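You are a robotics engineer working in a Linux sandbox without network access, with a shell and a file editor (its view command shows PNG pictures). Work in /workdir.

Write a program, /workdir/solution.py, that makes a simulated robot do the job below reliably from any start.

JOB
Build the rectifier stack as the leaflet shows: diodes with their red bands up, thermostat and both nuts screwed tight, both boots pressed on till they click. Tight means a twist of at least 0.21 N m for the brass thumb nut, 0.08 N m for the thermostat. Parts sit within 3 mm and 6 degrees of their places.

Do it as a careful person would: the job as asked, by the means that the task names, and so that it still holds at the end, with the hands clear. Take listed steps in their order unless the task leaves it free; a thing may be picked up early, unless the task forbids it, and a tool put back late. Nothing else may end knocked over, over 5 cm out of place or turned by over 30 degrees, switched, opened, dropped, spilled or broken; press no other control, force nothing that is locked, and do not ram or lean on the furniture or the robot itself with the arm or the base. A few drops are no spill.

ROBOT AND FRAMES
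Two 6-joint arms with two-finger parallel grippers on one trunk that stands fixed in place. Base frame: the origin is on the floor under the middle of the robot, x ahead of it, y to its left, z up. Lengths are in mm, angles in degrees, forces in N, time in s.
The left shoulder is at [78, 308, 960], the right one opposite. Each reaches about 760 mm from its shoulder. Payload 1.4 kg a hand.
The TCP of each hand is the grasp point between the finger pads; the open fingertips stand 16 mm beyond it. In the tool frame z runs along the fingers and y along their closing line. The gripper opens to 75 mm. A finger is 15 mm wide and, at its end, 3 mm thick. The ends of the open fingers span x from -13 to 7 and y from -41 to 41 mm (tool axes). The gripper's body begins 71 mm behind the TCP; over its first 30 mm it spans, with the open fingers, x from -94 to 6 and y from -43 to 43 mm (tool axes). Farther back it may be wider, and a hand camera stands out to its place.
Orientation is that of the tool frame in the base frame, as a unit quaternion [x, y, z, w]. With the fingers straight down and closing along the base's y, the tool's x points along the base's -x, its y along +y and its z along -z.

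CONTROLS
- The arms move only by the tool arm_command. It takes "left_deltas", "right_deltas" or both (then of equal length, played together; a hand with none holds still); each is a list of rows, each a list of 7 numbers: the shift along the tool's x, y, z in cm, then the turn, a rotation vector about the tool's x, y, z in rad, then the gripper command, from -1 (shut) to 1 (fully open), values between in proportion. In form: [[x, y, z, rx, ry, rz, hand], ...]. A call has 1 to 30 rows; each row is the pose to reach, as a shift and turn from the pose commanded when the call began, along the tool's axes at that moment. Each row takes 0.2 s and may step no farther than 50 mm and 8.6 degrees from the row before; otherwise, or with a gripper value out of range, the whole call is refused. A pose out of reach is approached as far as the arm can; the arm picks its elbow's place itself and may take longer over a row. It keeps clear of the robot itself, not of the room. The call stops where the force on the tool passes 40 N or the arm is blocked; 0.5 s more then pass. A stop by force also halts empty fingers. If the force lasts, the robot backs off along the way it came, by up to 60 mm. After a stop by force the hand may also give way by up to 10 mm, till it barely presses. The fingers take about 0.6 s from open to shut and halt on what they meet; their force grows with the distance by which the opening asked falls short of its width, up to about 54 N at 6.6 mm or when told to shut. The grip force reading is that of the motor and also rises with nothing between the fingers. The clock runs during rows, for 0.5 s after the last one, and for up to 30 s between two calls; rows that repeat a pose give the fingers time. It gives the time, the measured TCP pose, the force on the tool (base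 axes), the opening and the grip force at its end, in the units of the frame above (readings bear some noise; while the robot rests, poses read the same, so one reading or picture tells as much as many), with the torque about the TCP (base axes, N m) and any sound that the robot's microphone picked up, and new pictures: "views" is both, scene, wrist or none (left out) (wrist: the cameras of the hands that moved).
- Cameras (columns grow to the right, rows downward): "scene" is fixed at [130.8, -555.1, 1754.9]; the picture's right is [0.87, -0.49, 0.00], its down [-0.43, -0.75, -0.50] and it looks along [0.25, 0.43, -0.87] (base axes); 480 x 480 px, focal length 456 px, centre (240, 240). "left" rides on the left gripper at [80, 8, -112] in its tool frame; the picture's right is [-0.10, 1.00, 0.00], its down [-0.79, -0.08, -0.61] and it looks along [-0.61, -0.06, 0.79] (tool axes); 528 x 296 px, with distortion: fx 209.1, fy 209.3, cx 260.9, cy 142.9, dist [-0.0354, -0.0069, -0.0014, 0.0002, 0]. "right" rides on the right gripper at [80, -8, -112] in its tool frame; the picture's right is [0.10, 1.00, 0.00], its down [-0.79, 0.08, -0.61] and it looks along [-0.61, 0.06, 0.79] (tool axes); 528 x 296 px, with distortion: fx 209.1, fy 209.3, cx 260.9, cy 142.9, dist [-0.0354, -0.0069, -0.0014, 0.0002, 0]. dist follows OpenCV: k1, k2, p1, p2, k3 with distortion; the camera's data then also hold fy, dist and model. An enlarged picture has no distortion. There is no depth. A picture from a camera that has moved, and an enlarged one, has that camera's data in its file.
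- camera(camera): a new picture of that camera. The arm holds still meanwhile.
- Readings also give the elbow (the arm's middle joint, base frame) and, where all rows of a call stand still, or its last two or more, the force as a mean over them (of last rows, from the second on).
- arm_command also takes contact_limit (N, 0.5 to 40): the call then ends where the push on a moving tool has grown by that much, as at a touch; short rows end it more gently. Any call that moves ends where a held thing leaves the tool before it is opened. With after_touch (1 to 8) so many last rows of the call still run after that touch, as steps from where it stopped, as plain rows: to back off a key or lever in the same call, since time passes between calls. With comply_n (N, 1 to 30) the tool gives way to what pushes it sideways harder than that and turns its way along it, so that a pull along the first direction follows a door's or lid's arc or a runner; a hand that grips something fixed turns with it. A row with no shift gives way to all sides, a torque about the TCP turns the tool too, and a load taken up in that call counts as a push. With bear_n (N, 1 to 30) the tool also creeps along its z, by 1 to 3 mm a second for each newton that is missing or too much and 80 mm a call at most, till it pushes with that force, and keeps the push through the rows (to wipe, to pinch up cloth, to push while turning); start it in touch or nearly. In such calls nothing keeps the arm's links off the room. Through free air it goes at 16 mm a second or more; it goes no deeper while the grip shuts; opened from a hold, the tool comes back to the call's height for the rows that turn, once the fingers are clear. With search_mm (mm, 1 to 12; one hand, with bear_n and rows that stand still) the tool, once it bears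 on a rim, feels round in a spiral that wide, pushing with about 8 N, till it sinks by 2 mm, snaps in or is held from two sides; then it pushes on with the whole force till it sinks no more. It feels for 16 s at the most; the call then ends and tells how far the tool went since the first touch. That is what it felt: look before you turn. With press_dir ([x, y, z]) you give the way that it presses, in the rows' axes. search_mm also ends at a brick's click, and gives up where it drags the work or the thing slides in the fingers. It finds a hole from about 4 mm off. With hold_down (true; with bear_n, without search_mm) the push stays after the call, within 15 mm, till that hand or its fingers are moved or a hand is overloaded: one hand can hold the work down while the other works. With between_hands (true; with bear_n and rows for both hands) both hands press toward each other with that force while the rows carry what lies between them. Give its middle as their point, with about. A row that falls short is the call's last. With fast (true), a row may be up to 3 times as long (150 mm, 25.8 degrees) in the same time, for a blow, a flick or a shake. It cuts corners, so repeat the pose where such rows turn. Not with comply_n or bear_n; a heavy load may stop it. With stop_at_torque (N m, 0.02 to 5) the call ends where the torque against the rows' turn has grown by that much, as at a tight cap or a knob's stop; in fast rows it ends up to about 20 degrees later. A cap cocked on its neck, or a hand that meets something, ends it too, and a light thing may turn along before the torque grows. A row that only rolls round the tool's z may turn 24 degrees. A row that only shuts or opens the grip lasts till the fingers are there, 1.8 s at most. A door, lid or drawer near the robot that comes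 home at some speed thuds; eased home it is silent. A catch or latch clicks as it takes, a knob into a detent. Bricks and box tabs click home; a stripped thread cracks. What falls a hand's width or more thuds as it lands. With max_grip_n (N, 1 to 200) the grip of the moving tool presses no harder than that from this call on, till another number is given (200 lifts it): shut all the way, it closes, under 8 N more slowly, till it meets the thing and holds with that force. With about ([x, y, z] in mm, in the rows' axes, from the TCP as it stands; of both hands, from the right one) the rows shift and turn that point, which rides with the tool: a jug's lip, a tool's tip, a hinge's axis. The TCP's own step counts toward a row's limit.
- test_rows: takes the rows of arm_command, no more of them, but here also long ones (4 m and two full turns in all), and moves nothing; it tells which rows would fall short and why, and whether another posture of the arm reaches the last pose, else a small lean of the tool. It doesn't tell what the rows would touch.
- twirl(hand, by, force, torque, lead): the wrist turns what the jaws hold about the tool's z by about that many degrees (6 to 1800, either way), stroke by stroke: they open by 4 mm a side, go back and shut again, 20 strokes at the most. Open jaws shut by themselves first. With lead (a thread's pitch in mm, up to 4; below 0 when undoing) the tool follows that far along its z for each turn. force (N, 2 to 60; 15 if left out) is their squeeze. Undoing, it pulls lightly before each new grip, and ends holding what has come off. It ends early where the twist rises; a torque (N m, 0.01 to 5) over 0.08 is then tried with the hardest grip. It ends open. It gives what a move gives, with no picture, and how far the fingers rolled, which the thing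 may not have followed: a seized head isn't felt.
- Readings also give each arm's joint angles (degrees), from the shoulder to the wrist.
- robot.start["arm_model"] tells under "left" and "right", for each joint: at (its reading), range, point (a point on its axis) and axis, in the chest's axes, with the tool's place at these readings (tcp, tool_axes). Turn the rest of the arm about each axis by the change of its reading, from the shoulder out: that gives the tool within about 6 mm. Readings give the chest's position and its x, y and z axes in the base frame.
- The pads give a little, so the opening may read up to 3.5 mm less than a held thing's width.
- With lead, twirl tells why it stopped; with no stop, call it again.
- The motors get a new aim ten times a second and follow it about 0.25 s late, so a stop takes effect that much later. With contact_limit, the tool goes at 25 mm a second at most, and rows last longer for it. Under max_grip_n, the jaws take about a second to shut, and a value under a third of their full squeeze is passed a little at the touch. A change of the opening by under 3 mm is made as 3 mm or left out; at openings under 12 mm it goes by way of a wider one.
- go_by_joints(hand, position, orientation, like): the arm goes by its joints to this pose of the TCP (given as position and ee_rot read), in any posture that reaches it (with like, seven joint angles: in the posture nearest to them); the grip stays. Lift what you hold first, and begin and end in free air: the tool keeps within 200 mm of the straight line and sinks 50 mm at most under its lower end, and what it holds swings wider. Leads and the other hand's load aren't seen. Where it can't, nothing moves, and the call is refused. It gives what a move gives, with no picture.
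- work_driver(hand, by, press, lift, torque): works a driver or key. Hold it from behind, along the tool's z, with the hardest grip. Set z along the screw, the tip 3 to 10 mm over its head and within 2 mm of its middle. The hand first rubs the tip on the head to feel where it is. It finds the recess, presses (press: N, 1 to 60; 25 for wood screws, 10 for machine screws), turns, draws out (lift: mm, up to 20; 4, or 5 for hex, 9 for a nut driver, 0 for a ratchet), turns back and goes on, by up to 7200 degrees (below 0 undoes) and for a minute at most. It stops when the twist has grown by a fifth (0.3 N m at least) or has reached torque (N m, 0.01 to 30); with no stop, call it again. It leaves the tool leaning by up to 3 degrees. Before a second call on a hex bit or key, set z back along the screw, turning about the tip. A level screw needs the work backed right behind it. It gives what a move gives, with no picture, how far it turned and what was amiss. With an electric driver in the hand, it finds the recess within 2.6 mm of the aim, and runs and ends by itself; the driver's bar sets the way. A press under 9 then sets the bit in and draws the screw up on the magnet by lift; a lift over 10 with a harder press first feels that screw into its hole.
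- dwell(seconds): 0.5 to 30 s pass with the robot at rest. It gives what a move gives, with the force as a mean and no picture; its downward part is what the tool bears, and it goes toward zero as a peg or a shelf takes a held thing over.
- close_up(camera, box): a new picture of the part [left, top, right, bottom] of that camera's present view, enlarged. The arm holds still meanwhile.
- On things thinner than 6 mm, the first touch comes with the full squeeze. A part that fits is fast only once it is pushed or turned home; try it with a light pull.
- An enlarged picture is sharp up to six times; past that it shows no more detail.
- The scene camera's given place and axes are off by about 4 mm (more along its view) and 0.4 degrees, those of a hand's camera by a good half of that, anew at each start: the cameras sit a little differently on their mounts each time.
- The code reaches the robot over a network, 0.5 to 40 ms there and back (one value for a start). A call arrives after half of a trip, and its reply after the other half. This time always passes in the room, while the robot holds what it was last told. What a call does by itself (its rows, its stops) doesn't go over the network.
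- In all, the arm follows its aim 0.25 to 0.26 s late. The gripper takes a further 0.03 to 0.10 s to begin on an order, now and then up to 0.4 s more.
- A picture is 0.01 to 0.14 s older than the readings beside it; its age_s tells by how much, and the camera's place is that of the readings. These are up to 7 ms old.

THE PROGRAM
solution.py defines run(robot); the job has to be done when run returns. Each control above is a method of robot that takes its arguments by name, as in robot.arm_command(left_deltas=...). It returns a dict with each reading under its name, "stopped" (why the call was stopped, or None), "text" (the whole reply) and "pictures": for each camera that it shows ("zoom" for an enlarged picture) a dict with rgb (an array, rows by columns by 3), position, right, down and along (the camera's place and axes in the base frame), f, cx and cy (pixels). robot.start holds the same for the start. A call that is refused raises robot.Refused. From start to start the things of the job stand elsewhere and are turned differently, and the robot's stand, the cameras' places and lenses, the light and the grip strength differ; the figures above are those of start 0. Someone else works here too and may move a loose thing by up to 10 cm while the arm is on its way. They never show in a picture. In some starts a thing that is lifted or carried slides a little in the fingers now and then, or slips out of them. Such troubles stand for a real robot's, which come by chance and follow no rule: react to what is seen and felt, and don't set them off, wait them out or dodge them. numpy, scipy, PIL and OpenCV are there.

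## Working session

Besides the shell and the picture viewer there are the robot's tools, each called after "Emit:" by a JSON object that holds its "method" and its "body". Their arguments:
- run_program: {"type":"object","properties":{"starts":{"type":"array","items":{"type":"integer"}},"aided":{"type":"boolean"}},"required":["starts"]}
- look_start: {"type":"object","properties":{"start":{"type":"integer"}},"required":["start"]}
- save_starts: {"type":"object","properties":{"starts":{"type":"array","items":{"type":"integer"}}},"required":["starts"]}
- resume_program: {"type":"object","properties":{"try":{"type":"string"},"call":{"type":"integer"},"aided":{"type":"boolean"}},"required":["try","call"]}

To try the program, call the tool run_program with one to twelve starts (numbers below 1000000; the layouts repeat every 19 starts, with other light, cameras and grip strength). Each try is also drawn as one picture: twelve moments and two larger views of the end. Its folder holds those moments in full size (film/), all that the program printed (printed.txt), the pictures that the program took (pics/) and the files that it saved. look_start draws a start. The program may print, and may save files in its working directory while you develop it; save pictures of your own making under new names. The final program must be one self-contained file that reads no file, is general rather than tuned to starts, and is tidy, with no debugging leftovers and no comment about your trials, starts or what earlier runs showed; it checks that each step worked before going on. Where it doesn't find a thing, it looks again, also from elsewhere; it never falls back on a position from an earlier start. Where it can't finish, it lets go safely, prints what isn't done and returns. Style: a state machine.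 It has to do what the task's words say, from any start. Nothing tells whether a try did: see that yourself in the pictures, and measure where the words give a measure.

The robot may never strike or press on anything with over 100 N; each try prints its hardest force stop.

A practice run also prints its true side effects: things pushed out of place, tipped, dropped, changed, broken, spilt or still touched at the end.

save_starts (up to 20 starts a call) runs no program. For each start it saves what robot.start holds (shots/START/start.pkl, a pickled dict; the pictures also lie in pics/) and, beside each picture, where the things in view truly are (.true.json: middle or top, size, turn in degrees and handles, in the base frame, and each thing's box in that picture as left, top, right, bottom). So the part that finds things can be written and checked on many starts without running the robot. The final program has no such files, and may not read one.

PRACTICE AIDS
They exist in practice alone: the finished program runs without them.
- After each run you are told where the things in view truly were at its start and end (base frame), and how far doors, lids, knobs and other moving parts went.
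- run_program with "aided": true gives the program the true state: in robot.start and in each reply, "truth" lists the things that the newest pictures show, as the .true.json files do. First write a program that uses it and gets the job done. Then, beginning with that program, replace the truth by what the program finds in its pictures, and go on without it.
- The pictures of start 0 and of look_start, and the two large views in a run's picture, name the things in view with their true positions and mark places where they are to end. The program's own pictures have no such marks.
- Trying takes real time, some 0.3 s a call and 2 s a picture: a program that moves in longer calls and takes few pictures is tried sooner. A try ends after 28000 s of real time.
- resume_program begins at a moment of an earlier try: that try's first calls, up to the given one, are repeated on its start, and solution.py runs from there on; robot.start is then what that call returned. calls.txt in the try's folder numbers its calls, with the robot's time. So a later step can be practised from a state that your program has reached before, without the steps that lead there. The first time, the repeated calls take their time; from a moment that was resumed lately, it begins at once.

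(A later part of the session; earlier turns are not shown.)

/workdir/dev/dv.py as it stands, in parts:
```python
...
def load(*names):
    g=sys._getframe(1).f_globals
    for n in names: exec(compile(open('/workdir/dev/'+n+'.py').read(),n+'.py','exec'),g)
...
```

```bash
cd /workdir/dev; cat fit.py
```

```text
# ------------------------------------------------------------------ shapes


class Shape:
    """Sharp edges and solids of a rigid thing, in its own frame (z up)."""

    def __init__(self):
        self.lines, self.rings, self.cones, self.boxes, self.drums = [], [], [], [], []

    def loop(self, corners, z):
        pts = [(x, y, z) for x, y in corners]
        self.lines += list(zip(pts, pts[1:] + pts[:1]))
        return self

    def slab(self, corners, z0, z1):
        return self.loop(corners, z0).loop(corners, z1)

    def block(self, x0, x1, y0, y1, z0, z1):
        self.boxes.append((x0, y0, z0, x1, y1, z1))
        return self

    def ring(self, x, y, z, r):
        self.rings.append((x, y, z, r))
        return self

    def drum(self, x, y, r, z0, z1, rims=(0, 1)):
        self.drums.append((x, y, r, z0, z1))
        self.cones.append((x, y, r, z0, z1))
        for k in rims:
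            self.ring(x, y, (z0, z1)[k], r)
        return self

    def add(self, other, x=0.0, y=0.0, z=0.0):
        d = np.array([x, y, z])
        self.lines += [(d + a, d + b) for a, b in other.lines]
        self.rings += [(a + x, b + y, c + z, r) for a, b, c, r in other.rings]
        self.cones += [(a + x, b + y, r, c + z, e + z) for a, b, r, c, e in other.cones]
        self.drums += [(a + x, b + y, r, c + z, e + z) for a, b, r, c, e in other.drums]
        self.boxes += [tuple(np.add(b, np.tile(d, 2))) for b in other.boxes]
        return self

    def outline(self, eye, step):
        """Points and directions of the edges that an eye at `eye` could see."""
        lines = list(self.lines)
        for x, y, r, z0, z1 in self.cones:
            dx, dy = eye[0] - x, eye[1] - y
            dist = np.hypot(dx, dy)
            if dist > 1.05 * r:
                for side in (-1, 1):
                    a = np.arctan2(dy, dx) + side * np.arccos(r / dist)
                    u, v = x + r * np.cos(a), y + r * np.sin(a)
                    lines.append(((u, v, z0), (u, v, z1)))
        pts, dirs = [], []
        for a, b in lines:
            a, d = np.asarray(a, float), np.subtract(b, a)
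            length = np.linalg.norm(d)
            n = int(np.clip(length / step, 2, 40))
            pts.append(a + np.outer((np.arange(n) + 0.5) / n, d))
            dirs.append(np.tile(d / length, (n, 1)))
        for x, y, z, r in self.rings:
            n = int(np.clip(2 * np.pi * r / step, 12, 64))
            a = np.arange(n) * 2 * np.pi / n
            pts.append(np.c_[x + r * np.cos(a), y + r * np.sin(a), np.full(n, z)])
            dirs.append(np.c_[-np.sin(a), np.cos(a), np.zeros(n)])
        pts, dirs = np.vstack(pts), np.vstack(dirs)
        seen = ~self.hides(eye, pts, -0.25)
        return pts[seen], dirs[seen]

    def hides(self, eye, pts, grow=0.0):
        """Which of the points lie behind one of the solids, each grown by `grow`."""
        d = pts - eye
        d = np.where(np.abs(d) < 1e-9, 1e-9, d)
        behind = np.zeros(len(pts), bool)
        for box in self.boxes:
            t0 = (np.array(box[:3]) - grow - eye) / d
            t1 = (np.array(box[3:]) + grow - eye) / d
            near, far = np.minimum(t0, t1).max(1), np.maximum(t0, t1).min(1)
            behind |= (near < far) & (near < 1) & (far > 0)
        flat = d[:, 0] ** 2 + d[:, 1] ** 2
        for x, y, r, z0, z1 in self.drums:
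            ex, ey = eye[0] - x, eye[1] - y
            mid = -(ex * d[:, 0] + ey * d[:, 1]) / flat
            gap = mid ** 2 - (ex * ex + ey * ey - (r + grow) ** 2) / flat
            half = np.sqrt(np.maximum(gap, 0))
            t0, t1 = (z0 - grow - eye[2]) / d[:, 2], (z1 + grow - eye[2]) / d[:, 2]
            near = np.maximum(mid - half, np.minimum(t0, t1))
            far = np.minimum(mid + half, np.maximum(t0, t1))
            behind |= (gap > 0) & (near < far) & (near < 1) & (far > 0)
        return behind

    def hulls(self):
        """The corners of each solid."""
        boxes = [[(x, y, z) for x in b[0::3] for y in b[1::3] for z in b[2::3]] for b in self.boxes]
        drums = [np.r_[circle(r, z0, 10, x, y), circle(r, z1, 10, x, y)] for x, y, r, z0, z1 in self.drums]
        return [np.array(hull, float) for hull in boxes + drums]

    def distance(self, pts):
        """How far points are from the nearest solid; negative inside."""
        nearest = np.full(pts.shape[:-1], np.inf)
        for box in np.array(self.boxes).reshape(-1, 2, 3):
            out = np.maximum(box[0] - pts, pts - box[1])
            nearest = np.minimum(nearest, np.linalg.norm(np.maximum(out, 0), axis=-1) + np.minimum(out.max(-1), 0))
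        for x, y, r, z0, z1 in self.drums:
            side = np.hypot(pts[..., 0] - x, pts[..., 1] - y) - r
            end = np.maximum(z0 - pts[..., 2], pts[..., 2] - z1)
            nearest = np.minimum(nearest, np.hypot(np.maximum(side, 0), np.maximum(end, 0)) + np.minimum(np.maximum(side, end), 0))
        return nearest


def rect(x0, x1, y0, y1):
    return [(x0, y0), (x1, y0), (x1, y1), (x0, y1)]


# ---------------------------------------------------------------- pictures


class View:
    """An undistorted picture with the pose that its camera is taken to have."""

    def __init__(self, picture, T):
        self.rgb = np.ascontiguousarray(picture['rgb'])
        self.smooth = cv2.GaussianBlur(self.rgb.astype(np.float32), (0, 0), 0.7)
        self.f = float(picture['f'])
        self.centre = np.array([picture['cx'], picture['cy']], float) - 0.5
        self.height, self.width = self.rgb.shape[:2]
        self.T = T
        self.blocked = np.zeros((self.height, self.width), bool)
        self.colours = {}
        self._tensor = None

    @property
    def eye(self):
        return self.T[:3, 3]

    def project(self, pts):
        """Pixels and depths of points."""
        c = (np.asarray(pts, float) - self.eye) @ self.T[:3, :3]
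        depth = c[..., 2]
        return self.centre + self.f * c[..., :2] / np.maximum(depth, 1.0)[..., None], depth

    def rays(self, px):
        xy = (np.asarray(px, float) - self.centre) / self.f
        return np.concatenate([xy, np.ones(xy.shape[:-1] + (1,))], -1) @ self.T[:3, :3].T

    def on_plane(self, px, z):
        ray = self.rays(px)
        return self.eye + ray * ((z - self.eye[2]) / np.minimum(ray[..., 2], -1e-3))[..., None]

    def shows(self, pts, margin=3):
        px, depth = self.project(pts)
        ok = (depth > 30) & (px > margin).all(-1) & (px < (self.width - 1 - margin, self.height - 1 - margin)).all(-1)
        at = np.where(ok[..., None], px, 0).round().astype(int)
        return ok & ~self.blocked[at[..., 1], at[..., 0]]

    def sample(self, px, image=None):
        px = np.asarray(px, np.float32)
        grid = px.reshape(-1, px.shape[-2], 2) if px.ndim > 2 else px.reshape(1, -1, 2)
        out = cv2.remap(self.smooth if image is None else image, grid, None, cv2.INTER_LINEAR,
                        borderMode=cv2.BORDER_REPLICATE)
        return out.reshape(px.shape[:-1] + out.shape[2:])

    def edge_maps(self):
        """Saturated edge strength across each of twelve directions."""
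        if self._tensor is None:
            img = cv2.GaussianBlur(self.smooth, (0, 0), 0.9)
            img = img / np.sqrt(img.mean(2, keepdims=True) / 160 + 0.2)
            gx, gy = (cv2.Sobel(img, cv2.CV_32F, *o, scale=0.125) for o in ((1, 0), (0, 1)))
            xx, xy, yy = (gx * gx).sum(2), (gx * gy).sum(2), (gy * gy).sum(2)
            maps = []
            for a in np.arange(12) * np.pi / 12:
                c, s = float(np.cos(a)), float(np.sin(a))
                across = c * c * xx + 2 * c * s * xy + s * s * yy
                g = np.maximum(across - 3 * (xx + yy - across), 0)
                maps.append(np.where(self.blocked, 0.15, g / (g + 30)).astype(np.float32))
            self._tensor = maps
        return self._tensor


# ------------------------------------------------ fitting shapes to pictures


def hidden(view, pts, others):
    """Which points lie behind one of the other shapes, given as (shape, pose)."""
    behind = np.zeros(len(pts), bool)
    for shape, T in others:
        back = inv(T)
        behind |= shape.hides(apply(back, view.eye), apply(back, pts), 1.0)
    return behind


def visible_edges(view, shape, T, others=(), spacing=5.0):
    """Edge points of a shape at pose T that the view shows, with their pixels and normals."""
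    shape = shape[view] if isinstance(shape, dict) else shape
    eye = apply(inv(T), view.eye)
    step = spacing * max(np.linalg.norm(eye), 100.0) / view.f
    pts, dirs = shape.outline(eye, step)
    pts, dirs = apply(T, pts), dirs @ T[:3, :3].T
    ok = view.shows(pts) & ~hidden(view, pts, others)
    pts, dirs = pts[ok], dirs[ok]
    px = view.project(pts)[0]
    along = view.project(pts + 0.1 * dirs)[0] - px
    along /= np.linalg.norm(along, axis=1, keepdims=True) + 1e-9
    return pts, px, np.c_[along[:, 1], -along[:, 0]]


def find_edges(view, px, normal, reach):
    """Offset along each normal to the best colour step, and how clear that step is."""
    s = np.arange(-reach - 1.5, reach + 1.51, 0.5)
    line = px[:, None] + s[None, :, None] * normal[:, None]
    along = np.c_[-normal[:, 1], normal[:, 0]][:, None]
    profile = sum(view.sample(line + k * along) for k in (-1.6, 0, 1.6)) / 3
    slope = np.linalg.norm(profile[:, 4:] - profile[:, :-4], axis=2) / 2
    level = np.sqrt(profile[:, 2:-2].mean(2) / 160 + 0.2)
    s = s[2:-2]
    peak = np.zeros_like(slope, bool)
    peak[:, 1:-1] = (slope[:, 1:-1] >= slope[:, :-2]) & (slope[:, 1:-1] > slope[:, 2:])
    g = (slope / level) ** 2
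    clear = g / (g + 40)
    merit = np.where(peak, clear * g ** 0.1 * np.exp(-0.8 * (s / reach) ** 2), 0)
    k = np.clip(merit.argmax(1), 1, len(s) - 2)
    rows = np.arange(len(px))
    a, b, c = slope[rows, k - 1], slope[rows, k], slope[rows, k + 1]
    nudge = np.clip(0.25 * (a - c) / np.minimum(a - 2 * b + c, -1e-6), -0.25, 0.25)
    return s[k] + nudge, np.where(merit.max(1) > 0, clear[rows, k], 0)


def twist(T, move, pivot):
    """T after a shift move[:3] and a turn move[3:] about the pivot, both in base axes."""
    R = rot(move[3:])
    return pose(R, pivot + move[:3] - R @ pivot) @ T


class Fit:
    """A fitted pose, the share of edge points that agree with it, and its spread."""

    def __init__(self, T, share=0.0, count=0, cov=None, pivot=None, cost=0.0):
        self.T, self.share, self.count, self.cov, self.pivot, self.cost = T, share, count, cov, pivot, cost

    @property
    def merit(self):
        return self.share - 0.006 * self.cost

    def spread(self, point):
        """Standard deviations (x, y, z) of where the fit puts a point."""
        if self.cov is None:
            return np.full(3, np.inf)
        J = np.c_[np.eye(3), np.cross(np.eye(3), point - self.pivot).T]
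        return np.sqrt(np.diag(J @ self.cov @ J.T))


def refine(views, shape, guess, sigma, pivot, others=(), start=None, reaches=(5, 3.5, 2.5, 2, 2)):
    """Robust least-squares fit of a shape's edges; sigma holds the doubt in the guess (mm, degrees)."""
    prior = np.diag(1 / (np.asarray(sigma, float) * np.repeat([1, np.pi / 180], 3)) ** 2)
    move = np.zeros(6) if start is None else start.copy()
    for reach in reaches:
        T = twist(guess, move, pivot)
        rows, offsets, clears = [], [], []
        for view in views:
            pts, px, normal = visible_edges(view, shape, T, others)
            if len(pts) < 3:
                continue
            offset, clear = find_edges(view, px, normal, reach)
            depth = view.project(pts)[1]
            across = np.c_[normal, -(normal * (px - view.centre)).sum(1) / view.f] * (view.f / depth)[:, None]
            across = across @ view.T[:3, :3].T
            rows.append(np.c_[across, np.cross(pts - pivot - move[:3], across)])
            offsets.append(offset)
            clears.append(clear)
        if sum(map(len, rows)) < 10:
            return Fit(T)
        J, offset, clear = np.vstack(rows), np.concatenate(offsets), np.concatenate(clears)
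        step = np.zeros(6)
        for scale in (reach / 2, reach / 3, reach / 4, reach / 5):
            w = clear / (1 + ((offset - J @ step) / scale) ** 2) ** 2 / 0.6 ** 2
            H = J.T @ (w[:, None] * J) + prior
            step = np.linalg.solve(H, J.T @ (w * offset) - prior @ move)
        move += step
    agree = clear * np.exp(-0.5 * ((offset - J @ step) / 0.7) ** 2)
    return Fit(twist(guess, move, pivot), agree.mean(), len(agree), np.linalg.inv(H), pivot,
               min(move @ prior @ move, 60.0))


def edge_sample(view, shape, T, others, count):
    """Some of the edge points that show: their places, their pixels, and the edge map for each."""
    pts, px, normal = visible_edges(view, shape, T, others)
    keep = np.linspace(0, len(pts) - 1, min(len(pts), count)).astype(int)
    return pts[keep], px[keep], (np.arctan2(normal[keep, 1], normal[keep, 0]) * 12 / np.pi).round().astype(int) % 12


def best_shifts(view, shape, T, others, reach, count):
    """The shifts in the picture (pixels) at which the shape's edges match best."""
    pts, px, bins = edge_sample(view, shape, T, others, 260)
    if len(pts) < 10:
        return [], None
    maps = [np.pad(m, reach, constant_values=0.1) for m in view.edge_maps()]
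    total = np.zeros((2 * reach + 1,) * 2, np.float32)
    for (u, v), k in zip(px.round().astype(int), bins):
        total += maps[k][v:v + 2 * reach + 1, u:u + 2 * reach + 1]
    total /= len(pts)
    tops = np.argwhere(total >= cv2.dilate(total, np.ones((7, 7), np.uint8)))
    tops = tops[np.argsort(-total[tops[:, 0], tops[:, 1]])[:count]]
    return [(total[v, u], np.array([u, v]) - reach) for v, u in tops], pts.mean(0)


def best_moves(view, shape, guess, sigma, pivot, others, count):
    """The shifts and turns at which the shape's edges match best, bred from random ones on ever sharper maps."""
    pts, _, bins = edge_sample(view, shape, guess, others, 140)
    if len(pts) < 10:
        return []
    scale, rng = np.asarray(sigma, float) * np.repeat([1, np.pi / 180], 3), np.random.default_rng(0)
    elite = np.zeros((60, 6))
    for spread, blur in ((1, 7), (0.45, 5), (0.3, 3), (0.2, 3), (0.12, 1), (0.06, 1)):
        draws = np.r_[elite, np.repeat(elite, 30, 0) + spread * rng.normal(size=(1800, 6))]
        maps = np.array([cv2.GaussianBlur(cv2.dilate(m, np.ones((blur, blur))), (0, 0), blur / 2.3) for m in view.edge_maps()])
        maps = np.pad(maps, ((0, 0), (1, 1), (1, 1)), constant_values=0.15)
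        moves = draws * scale
        px = view.project(apply_all(pose(rot(moves[:, 3:]), pivot + moves[:, :3]), pts - pivot))[0].round().astype(int) + 1
        score = maps[bins, px[..., 1].clip(0, view.height + 1), px[..., 0].clip(0, view.width + 1)].mean(1)
        elite = draws[np.argsort(0.004 * (draws ** 2).sum(1) - score)[:60]]
    unlike = np.tril(np.linalg.norm(elite[:, None] - elite, axis=2) < 0.5, -1).sum(1) == 0
    return list(elite[unlike][:count] * scale)


def locate(views, shape, guess, sigma, pivot=None, others=(), reach=25, turns=(0,), tries=3, bred=0):
    """Search `reach` pixels around the guess, at each of the turns about the vertical, and by `bred` free moves; then refine."""
    view = views[0]
    pivot = guess[:3, 3] if pivot is None else pivot
    doubt = np.diag((np.asarray(sigma, float) * np.repeat([1, np.pi / 180], 3)) ** 2)
    starts = []
    for turn in np.radians(turns):
        base = np.r_[np.cross(turn * UP, pivot - guess[:3, 3]), turn * UP]
        shifts, middle = best_shifts(view, shape, twist(guess, base, pivot), others, int(reach), tries)
        for score, shift in shifts:
            at = view.project(middle)[0]
            basis = np.r_[np.eye(3), np.cross(np.eye(3), middle - pivot)]
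            J = ((view.project(middle + 0.01 * basis)[0] - at) / 0.01).T
            starts.append((score, base + doubt @ J.T @ np.linalg.solve(J @ doubt @ J.T + 0.01 * np.eye(2), shift)))
    starts = [s for _, s in sorted(starts, key=lambda s: -s[0])[:tries]] + [np.zeros(6)]
    fits = [refine(views, shape, guess, sigma, pivot, others, s, (8, 6, 4, 3, 2.5, 2, 2)) for s in starts]
    if bred:
        fits += [refine(views, shape, guess, sigma, pivot, others, s) for s in best_moves(view, shape, guess, sigma, pivot, others, bred)]
    return max(fits, key=lambda f: f.merit)
```

```bash
cd /workdir/dev; cat kin.py hand.py calviews.py
```

```text
import copy
from collections import Counter
from enum import Enum, auto

import cv2
import numpy as np
from scipy.spatial.transform import Rotation

# ---------------------------------------------------------------- geometry

AHEAD, UP = np.array([1.0, 0.0, 0.0]), np.array([0.0, 0.0, 1.0])
TABLE_Z = 730.0


def unit(v):
    v = np.asarray(v, float)
    return v / np.linalg.norm(v)


def ramp(x, a, b):
    return np.clip((x - a) / (b - a), 0, 1)


def rot(vec):
    """The matrices of rotation vectors."""
    vec = np.asarray(vec, float)
    turns = np.linalg.norm(vec, axis=-1)[..., None, None] / np.pi
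    K = vec[..., [[0, 2, 1], [2, 0, 0], [1, 0, 0]]] * [[0, -1, 1], [1, 0, -1], [-1, 1, 0]]
    return np.eye(3) + np.sinc(turns) * K + np.sinc(turns / 2) ** 2 / 2 * K @ K


def rotvec(R):
    return Rotation.from_matrix(R).as_rotvec()


def rot_z(a):
    c, s = np.cos(a), np.sin(a)
    return np.array([[c, -s, 0], [s, c, 0], [0, 0, 1.0]])


def rot_y(a):
    c, s = np.cos(a), np.sin(a)
    return np.array([[c, 0, s], [0, 1.0, 0], [-s, 0, c]])


def rot_x(a):
    c, s = np.cos(a), np.sin(a)
    return np.array([[1.0, 0, 0], [0, c, -s], [0, s, c]])


def pose(R=None, p=(0, 0, 0)):
    R = np.eye(3) if R is None else R
    T = np.zeros(R.shape[:-2] + (4, 4))
    T[..., :3, :3], T[..., :3, 3], T[..., 3, 3] = R, p, 1
    return T


def inv(T):
    return pose(T[:3, :3].T, -T[:3, :3].T @ T[:3, 3])


def apply(T, pts):
    return np.asarray(pts, float) @ T[:3, :3].T + T[:3, 3]


def apply_all(poses, pts):
    return np.asarray(pts, float) @ np.swapaxes(poses[..., :3, :3], -1, -2) + poses[..., None, :3, 3]


def shifted(T, d):
    T = T.copy()
    T[..., :3, 3] += d
    return T


DOWN = np.diag([-1.0, 1.0, -1.0])


def tool_rot(heading, lean=0.0, roll=0.0):
    """Fingers down, the camera looking along `heading`; `lean` tips the fingers that way."""
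    return rot_z(heading) @ rot_y(-lean) @ rot_x(roll) @ DOWN


# -------------------------------------------------------------- kinematics

SIDE = {'left': 1.0, 'right': -1.0}
SHOULDER_Z = 960.0
UPPER_ARM = 264.0
FOREARM = float(np.hypot(245.0, 60.0))
FOREARM_BEND = float(np.arctan2(60.0, 245.0))
JOINT_LOW = np.radians([-148, -88, 2, -88, 2, -118])
JOINT_HIGH = np.radians([173, 118, 175, 88, 178, 118])
WRIST_IN_TOOL = np.array([-44.0, 0.0, -166.3])


def arm_base(hand):
    return np.array([60.0, 300.0 * SIDE[hand], SHOULDER_Z])


def arm_chain(hand, q):
    """Joint points, joint axes and the tool's pose for six joint angles."""
    s = SIDE[hand]
    offsets = ((0, 0, 0), (20, 0, 0), (0, 0, 264), (245, 0, 60), (0, 0, -74), (0, 0, -35.3))
    own_axes = np.array([(0, 0, -s), (0, 1, 0), (0, 1, 0), (0, 1, 0), (s, 0, 0), (0, 0, s)])
    turns = rot((q - np.radians([0, 0, 90, 90, 90, 0]))[..., None] * own_axes)
    R, p = np.eye(3), arm_base(hand)
    points, axes = [], []
    for k in range(6):
        p = p + R @ offsets[k]
        points.append(p)
        axes.append(R @ own_axes[k])
        R = R @ turns[..., k, :, :]
    return points, axes, pose(R @ DOWN, p + R @ [-44.0, 0, -131.0])


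def solve_arm(hand, T):
    """Joint angles (elbow up) for tool poses, and how many mm of reach are left over."""
    s = SIDE[hand]
    wrist = T[..., :3, :3] @ WRIST_IN_TOOL + T[..., :3, 3] - arm_base(hand)
    azimuth = np.arctan2(wrist[..., 1], wrist[..., 0])
    c, n = np.cos(azimuth)[..., None], np.sin(azimuth)[..., None]
    R = T[..., :3, :3] @ DOWN
    ahead, across = c * R[..., 0, :] + n * R[..., 1, :], c * R[..., 1, :] - n * R[..., 0, :]
    pitch = np.arctan2(ahead[..., 2], R[..., 2, 2])
    roll = -np.arcsin(np.clip(across[..., 2], -1, 1))
    spin = np.arctan2(across[..., 0], across[..., 1])
    r = np.hypot(wrist[..., 0], wrist[..., 1]) - 20 + 74 * np.sin(pitch)
    z = wrist[..., 2] + 74 * np.cos(pitch)
    d = np.hypot(r, z)
    elbow = np.arccos(np.clip((d * d - UPPER_ARM ** 2 - FOREARM ** 2) / (2 * UPPER_ARM * FOREARM), -1, 1))
    q2 = np.arctan2(r, z) - np.arctan2(FOREARM * np.sin(elbow), UPPER_ARM + FOREARM * np.cos(elbow))
    q3 = elbow + FOREARM_BEND
    q = np.stack([-s * azimuth, q2, q3, pitch - q2 - q3 + np.pi, np.pi / 2 + s * roll, s * spin], -1)
    return q, UPPER_ARM + FOREARM - d


def blend(A, B, t):
    """The pose at share t of the straight way from A to B."""
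    return pose(A[:3, :3] @ rot(t * rotvec(A[:3, :3].T @ B[:3, :3])), A[:3, 3] + t * (B[:3, 3] - A[:3, 3]))


def apart(A, B):
    """Distance (mm) and angle (degrees) between two poses."""
    cos = (np.trace(A[:3, :3].T @ B[:3, :3]) - 1) / 2
    return np.linalg.norm(A[:3, 3] - B[:3, 3]), np.degrees(np.arccos(np.clip(cos, -1, 1)))

# ---------------------------------------------------------------- the hand

FULL_GAP = 75.0
PLATFORM = Shape().block(-400, 160, -445, 445, 795, 865)


def camera_mount(hand):
    """The pose that the hand's camera is built to have in the tool frame."""
    s = SIDE[hand]
    along = unit([-0.609, -0.0596 * s, 0.7908])
    right = unit(np.cross([-0.787, -0.0772 * s, -0.612], along))
    return pose(np.c_[right, np.cross(along, right), along], (79.6, 7.85 * s, -111.7 + 0.5 * s))


def hand_hulls(gap):
    """Convex pieces of the gripper (tool frame) for an opening."""
    profile = ((16.0, -5.5, 2.5), (-13.0, -34.0, 8.0), (-36.0, -56.0, 18.0), (-58.0, -78.0, 27.0))
    hulls = []
    for s in (-1, 1):
        cuts = [[(x, s * (gap / 2 + y), z) for x in (7.0, back) for y in (0, thick)] for z, back, thick in profile]
        hulls += [a + b for a, b in zip(cuts, cuts[1:])]
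        hulls.append([(x, s * (gap / 2 + y), z) for x in (7, -94) for y in (-50, 27) for z in (-57, -72)])
    hulls.append([(x, y, z) for x in (7, -94) for y in (-48, 48) for z in (-68, -102)])
    return [np.array(h, float) for h in hulls]


def hand_balls(hand, gap):
    """Balls (x, y, z, radius; tool frame) that fill the fingers, the gripper, its camera and the wrist."""
    balls = []
    for s in (-1, 1):
        for z, r in ((14.5, 1.5), (11, 1.8), (7, 2.1), (2, 2.5), (-4, 3.1), (-11, 3.8), (-20, 5.4), (-32, 8), (-48, 11.5)):
            front, back = 6.5 - r, z - 21.5 + 1.4 * r
            for x in np.linspace(back, front, int(np.ceil((front - back) / (3.5 * r))) + 1):
                balls.append((x, s * (gap / 2 + r), z, r))
        balls += [(x, s * (gap / 2 + 17), -64, 10) for x in (-3, -25, -47, -69, -85)]
    balls += [(x, y, -86, 20) for x in (-14, -44, -74) for y in (-26, 0, 26)]
    balls += [(-44, 0, -125, 34), (-44, 0, -172, 48)]
    balls += [(x, 8 * SIDE[hand], -116, r) for x, r in ((10, 7), (32, 7), (54, 7), (83, 20))]
    return np.array(balls, float)


def body_room(read, opening):
    """How much nearer to its own platform the robot would let the hand come, at poses as the motors read them."""
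    half = opening / 2
    balls = np.array([(x, y, z, 17) for x in (-73, -4) for y in (-half - 28, half + 28) for z in (-46, -64)]
                     + [(85, 0, -126, 24), (-44, 0, -188, 32), (0, -half - 5, 16, 16), (0, half + 5, 16, 16)])
    return (PLATFORM.distance(apply_all(read, balls[:, :3])) - balls[:, 3]).min(-1)


def hand_mask(view, tool, gap, grow):
    """The pixels that the gripper hides; `tool` is its pose in the view's frame."""
    mask = np.zeros((view.height, view.width), np.uint8)
    for hull in hand_hulls(gap):
        px = view.project(apply(tool, hull))[0]
        cv2.fillConvexPoly(mask, cv2.convexHull(np.clip(px, -4000, 4000).round().astype(np.int32)), 1)
    k = 2 * int(np.ceil(grow * view.f / 140)) + 1
    return cv2.dilate(mask, cv2.getStructuringElement(cv2.MORPH_ELLIPSE, (k, k))) > 0


# ------------------------------------------------------------- calibration


class ArmModel:
    """Where the camera and the fingers truly are for a pose that the motors read.

    The unknowns are six joint offsets, the sag of four joints under their load,
    the pose of the arm's foot and the pose of the camera on its mount.
    """

    USUAL = np.r_[np.zeros(6), 0.04, 0.05, 0.35, 0.8, 0, 0, 0, 0, -0.9, 0, np.zeros(6)]
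    DOUBT = np.r_[0.8, 0.8, 0.8, 2.2, 2, 2.2, 0.05, 0.2, 0.4, 0.3, 5, 4, 4, 0.5, 0.7, 0.5, 2.5, 2.5, 3, 0.25, 0.25, 0.25]
    MASSES = np.array([0.0, 1.4, 1.0, 0.47, 0.4, 0.9])

    def __init__(self, hand):
        self.hand = hand
        self.x = self.USUAL.copy()
        self.mount = camera_mount(hand)
        self.fingers = inv(self.mount)

    def loads(self, q):
        """Gravity's torque on each joint (N m)."""
        p, axes, T = map(np.array, arm_chain(self.hand, q))
        middles = np.array([p[1], (p[1] + p[2]) / 2, (p[2] + p[3]) / 2, p[4], p[5], apply(T, [-44, 0, -90])])
        mass = np.cumsum(self.MASSES[::-1])[::-1, None]
        lever = np.cumsum((self.MASSES[:, None] * middles)[::-1], 0)[::-1] - mass * p
        return 0.00981 * (axes[:, 1] * lever[:, 0] - axes[:, 0] * lever[:, 1])

    def bend(self, q):
        return np.radians(self.x[:6] + np.r_[0, self.x[6:10], 0] * self.loads(q))

    def foot(self):
        return twist(np.eye(4), np.r_[self.x[10:13], np.radians(self.x[13:16])], arm_base(self.hand))

    def lens(self):
        return self.mount @ pose(rot(np.radians(self.x[19:22])), self.x[16:19])

    def camera(self, read):
        """The true pose of the camera for a tool pose as read."""
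        q = solve_arm(self.hand, read)[0]
        return self.foot() @ arm_chain(self.hand, q + self.bend(q))[2] @ self.lens()

    def tool(self, read):
        return self.camera(read) @ self.fingers

    def flange(self, tool):
        """The poses to solve the arm for, to have the fingers truly at `tool`."""
        return inv(self.foot()) @ tool @ inv(self.lens() @ self.fingers)

    def command(self, tool):
        """The pose to command, to have the fingers truly at `tool`."""
        q = solve_arm(self.hand, self.flange(tool))[0]
        return arm_chain(self.hand, q - self.bend(q - self.bend(q)))[2]

    def nodded(self, tool, degrees):
        """A tool pose with the wrist bent down farther."""
        q = solve_arm(self.hand, self.command(tool))[0]
        return self.tool(arm_chain(self.hand, q + np.radians([0, 0, 0, degrees, 0, 0]))[2])

    def slack(self, tool, opening=FULL_GAP):
        """Room left to the limits of the arm and to the robot's body at true tool poses (mm or degrees)."""
        q, spare = solve_arm(self.hand, self.flange(tool))
        q = q - np.radians(self.x[:6])
        q_room = np.degrees(np.minimum(q - JOINT_LOW, JOINT_HIGH - q))
        q_room[..., 3] -= 8 * ramp(np.abs(q[..., 5]), 0.35, 1.05) * (q[..., 3] > 0)
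        elbow = np.degrees(q[..., 2] - FOREARM_BEND) + min(self.x[2], 0) - 6
        body = body_room(arm_chain(self.hand, q)[2], opening) - 3
        return np.min([elbow, q_room.min(-1), np.where(spare > 0, np.inf, spare - 6), body], 0)

    def sensitivity(self, read, point):
        """How a point that rides with the camera shifts and turns with each unknown."""
        q = solve_arm(self.hand, read)[0]
        p, axes, T = map(np.array, arm_chain(self.hand, q + self.bend(q)))
        camera = T @ self.lens()

        def turns(axis, origin):
            return np.radians(np.c_[np.cross(axis, point - origin), axis])

        joints = turns(axes, p)
        return np.vstack([joints, (joints * self.loads(q)[:, None])[1:5],
                          np.eye(3, 6), turns(np.eye(3), arm_base(self.hand)),
                          np.c_[camera[:3, :3].T, np.zeros((3, 3))], turns(camera[:3, :3].T, camera[:3, 3])]).T


class Calibration:
    """Estimates both arms' models, and the base's pose, from pictures of the base."""

    NOISE = np.diag(np.r_[[0.6] * 3, np.radians([0.13] * 3)] ** 2)

    def __init__(self, models, base):
        self.models, self.base, self.sightings = models, base, []
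        self.n = len(ArmModel.USUAL)
        self.prior = np.diag(1 / np.r_[ArmModel.DOUBT, ArmModel.DOUBT, 60, 60, 0.3] ** 2)
        self.cov = np.linalg.inv(self.prior)

    def top(self):
        return apply(self.base, [0, 0, PLATE_Z])

    def slope(self, hand, read):
        """How the base's pose as seen, less its pose as assumed, changes with each unknown."""
        J = np.zeros((6, 2 * self.n + 3))
        first = self.n * list(SIDE).index(hand)
        J[:, first:first + self.n] = self.models[hand].sensitivity(read, self.top())
        J[[0, 1, 5], [-3, -2, -1]] = -1
        return J

    def doubt(self, hand, read):
        """Standard deviations (mm, degrees) of where a picture from that pose will show the base."""
        J = self.slope(hand, read)
        return np.sqrt(np.diag(J @ self.cov @ J.T + self.NOISE)) * np.repeat([1, 180 / np.pi], 3)

    def gain(self, hand, read, noise):
        J = self.slope(hand, read)
        return np.linalg.slogdet(np.eye(6) + np.linalg.solve(noise + self.NOISE, J @ self.cov @ J.T))[1]

    def add(self, hand, view, fit):
        self.sightings.append((hand, view.read, inv(view.T) @ fit.T, 4 * fit.cov + self.NOISE))
        for _ in range(3):
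            self.improve()

    def improve(self):
        H = self.prior.copy()
        g = self.prior @ np.concatenate([m.USUAL - m.x for m in self.models.values()] + [np.zeros(3)])
        for hand, read, seen, cov in self.sightings:
            T = self.models[hand].camera(read) @ seen
            error = np.r_[apply(T, [0, 0, PLATE_Z]) - self.top(), rotvec(T[:3, :3] @ self.base[:3, :3].T)]
            W = np.linalg.inv(cov)
            W = W / max(1.0, error @ W @ error / 25) ** (0.5 if len(self.sightings) < 6 else 1.0)
            J = self.slope(hand, read)
            H += J.T @ W @ J
            g -= J.T @ W @ error
        self.cov = np.linalg.inv(H)
        step = self.cov @ g
        for k, model in enumerate(self.models.values()):
            model.x = model.x + step[k * self.n:(k + 1) * self.n]
        self.base = twist(self.base, np.array([step[-3], step[-2], 0, 0, 0, step[-1]]), self.top())


def finger_shape(gap):
    """The outline of both fingertips as the hand's camera sees it (tool frame)."""
    outer = ((6.5, 2.4, 15.6), (6.5, 2.95, 13.5), (6.5, 4.68, 4), (6.5, 6.42, -6), (6.5, 8.1, -14))
    back = ((5, -0.19, 16), (-5.5, -0.15, 16), (-13, -0.12, 8.5), (-25, 0.35, -4))
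    end = ((6.5, 0.2, 15.15), (6.5, 1.0, 15.9), (6.5, 1.9, 16))
    shape = Shape()
    for s in (-1, 1):
        for chain in (outer, back, end):
            pts = [(x, s * (gap / 2 + y), z) for x, y, z in chain]
            shape.lines += list(zip(pts, pts[1:]))
    return shape


def base_view_poses(arm, base, rng):
    """Tool poses, well above everything, from which the camera sees most of the base's top."""
    top = apply(base, [0, 0, PLATE_Z])
    marks = apply(base, [(x, y, PLATE_Z) for x in np.linspace(-120, 120, 7) for y in (-70, -25, 25, 70)])
    bearing = np.arctan2(*(top - arm_base(arm.hand))[1::-1])
    found = []
    for _ in range(2500):
        R = tool_rot(bearing + rng.uniform(-1.9, 1.9), rng.uniform(-0.45, 0.9), rng.uniform(-0.5, 0.5))
        ray = R @ arm.model.mount[:3, :3] @ unit([rng.uniform(-0.45, 0.45), rng.uniform(-0.42, -0.2), 1])
        distance = rng.uniform(230, 480)
        T = pose(R, top - distance * ray - R @ arm.model.mount[:3, 3])
        x, y, z = T[:3, 3]
        if z < 895 or ray[2] > -0.5 or not 230 < x < 600 or y * arm.side < -160 or arm.model.slack(T) < 8:
            continue
        if apply(T, arm.model.mount[:3, 3])[2] < 950:
            continue
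        c = apply(inv(T @ arm.model.mount), marks)
        u, v = c[:, 0] / c[:, 2], c[:, 1] / c[:, 2]
        seen = (np.abs(u) < 1.0) & (v > -0.6) & (v < 0.25) & (np.abs(u) > 0.6 * (v + 0.2))
        if seen.mean() > 0.85:
            blur = distance / 300 / -ray[2]
            found.append((T, np.diag((blur * np.r_[[0.4] * 3, np.radians([0.15] * 3)]) ** 2)))
        if len(found) == 90:
            break
    return found
```

```bash
cd /workdir/dev; cat trace.py off.py ed.py mk.sh sum.sh tr.sh; ls /workdir; ls /workdir/runs | tail -8; df -h /workdir | tail -1
```

```text
import pickle, time, io, os, sys, traceback
G=globals(); OUT=open('trace.txt','w'); SNAPS={}; CALLS=[0]
def fmt(v):
    if isinstance(v,(np.ndarray,list,tuple)): return '['+' '.join(fmt(x) for x in v)+']'
    if isinstance(v,(float,np.floating)): return ('%.2f' if abs(v)<1 else '%.1f')%v
    return str(v)
def TR(*x): OUT.write(' '.join(map(fmt,x))+'\n'); OUT.flush()
def extra(r):
    t=r['text']
    if 'chest axes' not in t: return ''
    m=' SHORT'+t[t.index('out of reach')+44:].split('\n')[0][:110] if 'out of reach' in t else ''
    t=t[t.index('chest axes'):]; return m+t[t.index(']]')+2:].replace('\n','|').strip('|')[:200]
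class Logged:
    def __init__(s,r): s._r=r; s.start=r.start; s.Refused=r.Refused; s.log=[]
    def __getattr__(s,n):
        f=getattr(s._r,n)
        def g(**k):
            try: r=f(**k)
            except s.Refused as e: TR('   REFUSED',n,str(e)[:200]); raise
            CALLS[0]+=1; s.log.append((CALLS[0],n,k,{a:b for a,b in r.items() if a!='pictures'})); return r
        return g
NAMED={id(v):k for k,v in list(G.items()) if isinstance(v,(Kind,Grip)) or isinstance(v,type) and v.__module__==Kind.__module__}
for _k,_gs in GRIPS.items():
    for _i,_g in enumerate(_gs): NAMED[id(_g)]='GRIPS[%s][%d]'%(NAMED[id(_k)],_i)
class PK(pickle.Pickler):
    def persistent_id(s,o): return 'ROBOT' if isinstance(o,Logged) else NAMED.get(id(o))
class UPK(pickle.Unpickler):
    def persistent_load(s,n): return eval(n,G)
def snap(job):
    b=io.BytesIO(); v,job.views=job.views,[]; m=job.scene.open_mat
    if m is not None: job.scene.open_mat=SNAPS.setdefault(('mat',id(m)),m) is m and id(m)
    keep=[(a,a.reply,a.lens) for a in job.arms]
    for a in job.arms: a.reply={k:x for k,x in a.reply.items() if k!='pictures'}; a.lens=dict(a.lens,rgb=None)
    PK(b).dump(job); job.views=v; job.scene.open_mat=m
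    for a,r,l in keep: a.reply,a.lens=r,l
    return b.getvalue()
def unsnap(S,key):
    job=UPK(io.BytesIO(S[key])).load()
    if job.scene.open_mat is not None: job.scene.open_mat=S[('mat',job.scene.open_mat)]
    for a in job.arms: a.lens['rgb']=np.zeros((296,528,3),'u1')
    return job
def short(T): return T[:3,3].round().astype(int).tolist()
def lean_of(T): return int(np.degrees(np.arccos(-np.clip(T[2,2],-1,1)))*np.sign(-T[2,0]))
_step=Job.step
def step(job,state):
    SNAPS[(CALLS[0],state.name)]=snap(job); t=time.process_time()
    TR(CALLS[0],state.name,job.part.kind.name if job.part and state.name not in('SURVEY','CHOOSE_PART','TOW','SITE_BASE') else '')
    nxt=_step(job,state); m=job.move
    if state is State.PLAN and nxt is State.INSPECT: TR('   move',m.purpose,m.arm.hand,'lean',lean_of(m.tool),'w',m.grip.width,'cost',m.cost,'from',short(job.part.T),'r',int(reaches(job.part.middle)[m.arm.hand=='right']),'lying'*bool(job.part.lying),'to',short(m.target))
    if state is State.SURVEY: TR('   found',' '.join('%s%s%.2f'%(t.kind.name.replace(' ','')[:6],short(t.T)[:2],t.quality) for t in job.scene.things).replace(', ',','),'MISSING',[k.name for k in LOOSE_KINDS if len(job.scene.of(k))<k.count])
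    if state is State.SITE_BASE: TR('   base',short(job.scene.base.T),np.degrees(np.arctan2(*job.scene.base.T[1::-1,0])),job.pull)
    if state is State.VERIFY and hasattr(job,'check'): TR('   CHECK',*job.check); del job.check
    if state is State.SEARCH and job.part: TR('   at',short(job.part.T),'lying'*bool(job.part.lying),job.part.quality)
    if nxt in(State.RECOVER,State.FINISH): TR('   TROUBLE',job.trouble)
    if time.process_time()-t>8: TR('   cpu',time.process_time()-t)
    return nxt
Job.step=step
_play=Arm.play
def play(a,commands,openings=None,**o):
    st=_play(a,commands,openings,**o); fr=sys._getframe(1); chain=[]
    while fr and fr.f_code.co_name!='step': chain.append(fr.f_code.co_name); fr=fr.f_back
    e=extra(a.reply)
    if e or not {'swing','follow_route'}&set(chain):
        TR('   .',CALLS[0],a.hand[0],[c for c in chain if c not in('run','line','play','sink')][0],'z',a.tool[2,3],'lag',a.read()[:3,3]-commands[-1][:3,3],np.degrees(rotvec(a.read()[:3,:3]@commands[-1][:3,:3].T)).round(1).tolist(),'F',a.force.round().astype(int),'tq',a.torque[2],'gap',a.gap,e)
    return st
Arm.play=play
_anchor=Arm.anchor
def anchor(a):
    d=a.adrift; c=a.commanded; _anchor(a)
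    if d: TR('   . anchor',CALLS[0],'was',a.commanded[:3,3]-c[:3,3],'now',a.read()[:3,3]-a.commanded[:3,3],extra(a.reply))
Arm.anchor=anchor
_locate=locate
def overlay(views,shape,T,others,name):
    ims=[]
    for v in views[:2]:
        k=2; im=cv2.resize(v.rgb,None,fx=k,fy=k,interpolation=cv2.INTER_CUBIC)
        for u,w in (visible_edges(v,shape,T,others)[1]+.5)*k-.5: cv2.circle(im,(int(u*16),int(w*16)),20,(255,255,0),-1,cv2.LINE_AA,4)
        ims.append(im)
    cv2.imwrite(name,np.hstack(ims)[...,::-1],[cv2.IMWRITE_JPEG_QUALITY,80])
def locate(views,shape,guess,sigma,pivot=None,others=(),*a,**k):
    f=_locate(views,shape,guess,sigma,pivot,others,*a,**k); fr=sys._getframe(1); who=fr.f_code.co_name
    while who in('<genexpr>','locate_part'): fr=fr.f_back; who=fr.f_code.co_name
    if who not in('<listcomp>','fit_thing','find_base'):
        p=guess[:3,3] if pivot is None else pivot
        key=(CALLS[0],who); best=BEST.get(key,-9); BEST[key]=max(best,f.merit)
        if f.merit>best:
            TR('   ~',CALLS[0],who,'%.2f/%.2f n%d'%(f.merit,f.share,f.count),'d',apply(f.T@inv(guess),p)-p,'r',np.degrees(rotvec(f.T[:3,:3]@guess[:3,:3].T)))
            if who!='calibrate': overlay(views,shape,f.T,others,'o%04d_%s.jpg'%key)
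    return f
BEST={}
def run(robot):
    global ROBOT
    ROBOT=robot=Logged(robot); t0=time.process_time()
    try:
        if RESUME:
            S=pickle.load(open('/workdir/runs/%s/snaps.pkl'%RESUME[0],'rb')); job=unsnap(S,RESUME[1:]); CALLS[0]=RESUME[1]
            for a in job.arms:
                old=a.read(); a.reply=robot.start if a.hand+'_position' in robot.start else a.reply
                TR('resume',a.hand,*apart(old,a.read()))
            if 'experiment' in G: experiment(job)
            else: job.run(State[RESUME[2]])
        else: Job(robot).run()
    except Exception: TR(traceback.format_exc()); print(traceback.format_exc()[-600:])
    finally:
        pickle.dump(SNAPS,open('snaps.pkl','wb')); pickle.dump(robot.log,open('log.pkl','wb')); TR('END',CALLS[0],'cpu',time.process_time()-t0)
# offline helpers: job=get('026_start5',335,'INSPECT')
import sys; sys.path.insert(0,"/workdir/dev"); from dv import *
os.chdir('/tmp'); sys.path.insert(0,'/workdir/dev')
exec(compile(''.join(open('/workdir/dev/%s.py'%n).read() for n in 'kin fit parts hand arm calviews find plan job trace'.split()),'sol','exec'),globals())
ROBOT=None
def get(run,call,state): return unsnap(pickle.load(open('/workdir/runs/%s/snaps.pkl'%run,'rb')),(call,state))
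_C={}
def runinfo(run):
    if run not in _C:
        d='/workdir/runs/'+run; L=pickle.load(open(d+'/log.pkl','rb')); fs=sorted(glob.glob(d+'/pics/*_zoom.png'),key=lambda f:int(os.path.basename(f).split('_')[0]))
        cs=[(n,k['camera']) for n,name,k,r in L if name=='close_up']; fs=fs[-len(cs):]
        _C[run]=(dict((n,(f,h)) for (n,h),f in zip(cs,fs)),L,pickle.load(open(d+'/snaps.pkl','rb')))
    return _C[run]
def before(run,call):
    S=runinfo(run)[2]; ks=[k for k in S if k[0]!='mat' and k[0]<call]; return unsnap(S,ks[-1])
def pic(run,call,job=None,grow=1.5):
    P,L,S=runinfo(run); f,h=P[call]; job=job or before(run,call); arm=[a for a in job.arms if a.hand==h][0]
    shot=json.load(open(f[:-4]+'.json')); shot['rgb']=cv2.imread(f)[...,::-1]
    arm.reply=[r for n,name,k,r in L if n<call and name!='close_up' and h+'_finger_gap' in r][-1]
    u,_,vt=np.linalg.svd(np.c_[shot['right'],shot['down'],shot['along']]); read=pose(u@vt,shot['position'])@inv(arm.model.mount)
    v=View(shot,arm.model.camera(read)); v.read,v.arm=read,arm; v.blocked=hand_mask(v,v.T@arm.model.fingers,arm.gap,grow); return v
def show(items,cols=2,scale=.62):
    fs=[]
    for i,(v,shape,T,*o) in enumerate(items): overlay([v],shape,T,o[0] if o else (),'/tmp/s%d.jpg'%i); fs.append('/tmp/s%d.jpg'%i)
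    os.system('python3 /workdir/dev/sheet.py %d %f %s'%(cols,scale,' '.join(fs)))
def sub(name,*pairs):
    p='/workdir/dev/'+name+'.py'; s=open(p).read()
    for a,b in zip(pairs[::2],pairs[1::2]):
        assert s.count(a)==1,(name,s.count(a),a[:70])
        s=s.replace(a,b)
    open(p,'w').write(s)
def between(name,a,b,new):
    p='/workdir/dev/'+name+'.py'; s=open(p).read(); assert s.count(a)==1,(name,s.count(a),a); i=s.index(a); j=s.index(b,i+1) if b else len(s)
    open(p,'w').write(s[:i]+new+s[j:])
#!/bin/bash
# mk.sh            -> traced solution;  mk.sh RUN CALL STATE -> traced, resuming;  mk.sh final -> plain
cd /workdir/dev; F="kin.py fit.py parts.py hand.py arm.py calviews.py find.py plan.py job.py"
if [ "$1" = final ]; then cat $F > ../solution.py; exit; fi
cat $F trace.py > ../solution.py
if [ -n "$1" ]; then echo "RESUME=('$(basename /workdir/runs/$1*)',$2,'$3')" >> ../solution.py; else echo "RESUME=None" >> ../solution.py; fi
#!/bin/bash
# one line per built part: the states that are out of the ordinary
for d in /workdir/runs/$1; do echo "== $(basename $d)"; python3 - $d $2 <<'P'
import sys,re
cur=[]; last=None; taps=0; part=''; allp=len(sys.argv)>2
def flush(n):
    global cur,taps
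    if taps>(2 if part.split()[-1:] in(['bar'],['locator'],['sink']) else 1): cur.append('taps%d'%taps)
    if cur: print(' ',n,part+':',*cur)
    cur=[]; taps=0
for l in open(sys.argv[1]+'/trace.txt'):
    w=l.split()
    if not w: continue
    if w[0].isdigit():
        n,st=w[0],w[1]
        if st=='CHOOSE_PART' and last=='VERIFY': flush(n)
        if w[2:]: part=' '.join(w[2:])
        if st in('SURVEY','RECOVER','FIND_BASE') and int(n)>95 or st in('TOW','RAKE') or st=='SEARCH' and last not in('DRAG','RAKE'): cur.append(n+st[:5])
        elif st=='PLAN' and last in('INSPECT','GRASP','VERIFY'): cur.append(n+last[:4]+'x')
        last=st
    elif w[0]=='.' and ('stopped' in l and 'torque' not in l or 'heard' in l and 'snap' not in l): cur.append(w[1]+w[3][:5]+':'+l[l.index('stopped' if 'stopped' in l else 'heard'):].split(':')[1][:22].strip())
    elif w[0]=='.' and len(w)>3 and w[3]=='insert': taps+=1
    elif w[0]=='move' and w[1] not in('build','rake'): cur.append(n+w[1][:3])
    elif w[0] in('TROUBLE','REFUSED','Traceback') and w[1]!='None': cur.append('!'+' '.join(w[1:])[:70])
    elif w[0]=='found' and not l.strip().endswith('[]'): cur.append(l[l.index('MISSING'):].strip())
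    elif w[0]=='CHECK':
        v=[float(x) for x in re.findall(r'-?[\d.]+',l)]
        if allp or v[0]<.45 or abs(v[5])>2 or v[6]>3: cur.append('CHECK'+' '.join(w[1:]))
    elif w[0]=='END': flush(''); print(' ',l.strip())
P
done
#!/bin/bash
# tr.sh RUNGLOB a b : trace lines between calls
awk -v a=$2 -v b=$3 '{ if ($1 ~ /^[0-9]+$/) n=$1; else if (($1=="."||$1=="~") && $2 ~ /^[0-9]+$/) n=$2; if (n>=a && n<=b) print }' /workdir/runs/$1/trace.txt | tr -s ' ' | cut -c1-${4:-150}
dev
pics
runs
shots
solution.py
start0
036_start102
036_start103
036_start96
036_start98
037_start105
037_start110
037_start111
037_start113
/dev/vda        252G  4.3G   77G   6% /
```

```bash
cd /workdir/dev; ./sum.sh '037*110'; cat lg.py; python3 - <<'E'
import pickle,glob,numpy as np
for d in sorted(glob.glob('/workdir/runs/03[3-7]_*')):
    try: L=pickle.load(open(d+'/log.pkl','rb'))
    except: continue
    out=[]
    for h in('left','right'):
        e=[(r[h+'_joint angles'][3],n,r.get('stopped')) for n,name,k,r in L if h+'_joint angles' in r]
        e.sort(key=lambda x:x[0]); out.append('%s min %.1f @%d, stops %s'%(h[0],e[0][0],e[0][1],sorted(round(x[0]) for x in e if x[2] and '40 N' in str(x[2]) and x[0]<45)[:8]))
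    print(d[-12:],*out)
E
```

```text
== 037_start110
  168 thermostat: 95rel 110TOW
  248 lower bar: 225rise:the force on the tool !the lower bar did not come up 225RECOV
  293 locator: 248rel
  355 diode: taps4
  398 upper bar: 359INSPx 359dra
   upper heat sink: 398dra 406GRASx 406dra 408SEARC 413SURVE 456dra 459SEARC 464dra 466SEARC 471dra 473SEARC 478dra 480INSPx 480dra 481follo:the force on the tool !stopped in row 1 (left hand): the force on the tool passed its limit a 481RECOV 483rise:the force on the tool 484SEARC 486follo:the force on the tool !stopped in row 5 (left hand): the force on the tool passed its limit a 486RECOV 487grip:the force on the tool 488rise:the force on the tool 489SEARC 494SURVE 537dra 541grasp:the force on the tool 543rise:the force on the tool 544GRASx 544dra 546SEARC 551dra 553SEARC 555follo:the force on the tool !stopped in row 1 (left hand): the force on the tool passed its limit a 555RECOV 557rise:the force on the tool 558SEARC 563SURVE 606dra 614GRASx 614dra 621GRASx 623RAKE 634dra 641GRASx 641dra 648GRASx 650RAKE 651rake:the force on the tool 653rise:the force on the tool 656follo:the force on the tool !stopped in row 4 (left hand): the force on the tool passed its limit a 656RECOV 658rise:the force on the tool 659SEARC 664dra 666SEARC 671rel 673SEARC 675follo:the force on the tool !stopped in row 3 (left hand): the force on the tool passed its limit a 675RECOV 677rise:the force on the tool 678SEARC !the upper heat sink could not be made out
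  END 681 cpu 350.4
import pickle,sys,glob,numpy as np
L=pickle.load(open('/workdir/runs/%s/log.pkl'%sys.argv[1],'rb')); t0=0
for i,n,k,r in L:
    dt=r.get('time',t0)-t0; t0+=dt
    if not int(sys.argv[2])<=i<=int(sys.argv[3]) or n=='close_up': continue
    h=k.get('hand') or ('left' if 'left_deltas' in k else 'right'); t=r['text']; t=t[t.index('chest axes'):]; t=t[t.index(']]')+2:].replace('\n','|')[:260]
    print(i,h[0],'%.1fs'%dt,len(k.get(h+'_deltas',[])),r[h+'_position'],r[h+'_joint angles'],'F',r[h+'_force'],t)
/033_start77 l min 29.6 @311, stops [] r min 29.3 @547, stops []
/033_start79 l min 25.2 @276, stops [] r min 31.9 @77, stops []
/033_start83 l min 33.3 @245, stops [] r min 38.1 @193, stops []
/033_start84 l min 25.3 @531, stops [] r min 37.9 @80, stops []
/034_start77 l min 116.2 @279, stops [] r min 92.1 @234, stops []
/035_start77 l min 117.6 @234, stops [] r min 92.1 @234, stops []
036_start102 l min 34.0 @242, stops [] r min 26.6 @389, stops []
036_start103 l min 32.2 @386, stops [] r min 29.1 @86, stops []
/036_start96 l min 27.7 @255, stops [] r min 30.3 @83, stops []
/036_start98 l min 19.0 @333, stops [] r min 28.6 @82, stops []
037_start105 l min 51.7 @335, stops [] r min 35.3 @71, stops []
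037_start110 l min 28.0 @665, stops [29, 29, 30, 30, 30, 30, 30, 30] r min 47.8 @360, stops []
037_start111 l min 31.3 @428, stops [] r min 34.8 @232, stops []
037_start113 l min 25.4 @585, stops [] r min 28.1 @78, stops []
```

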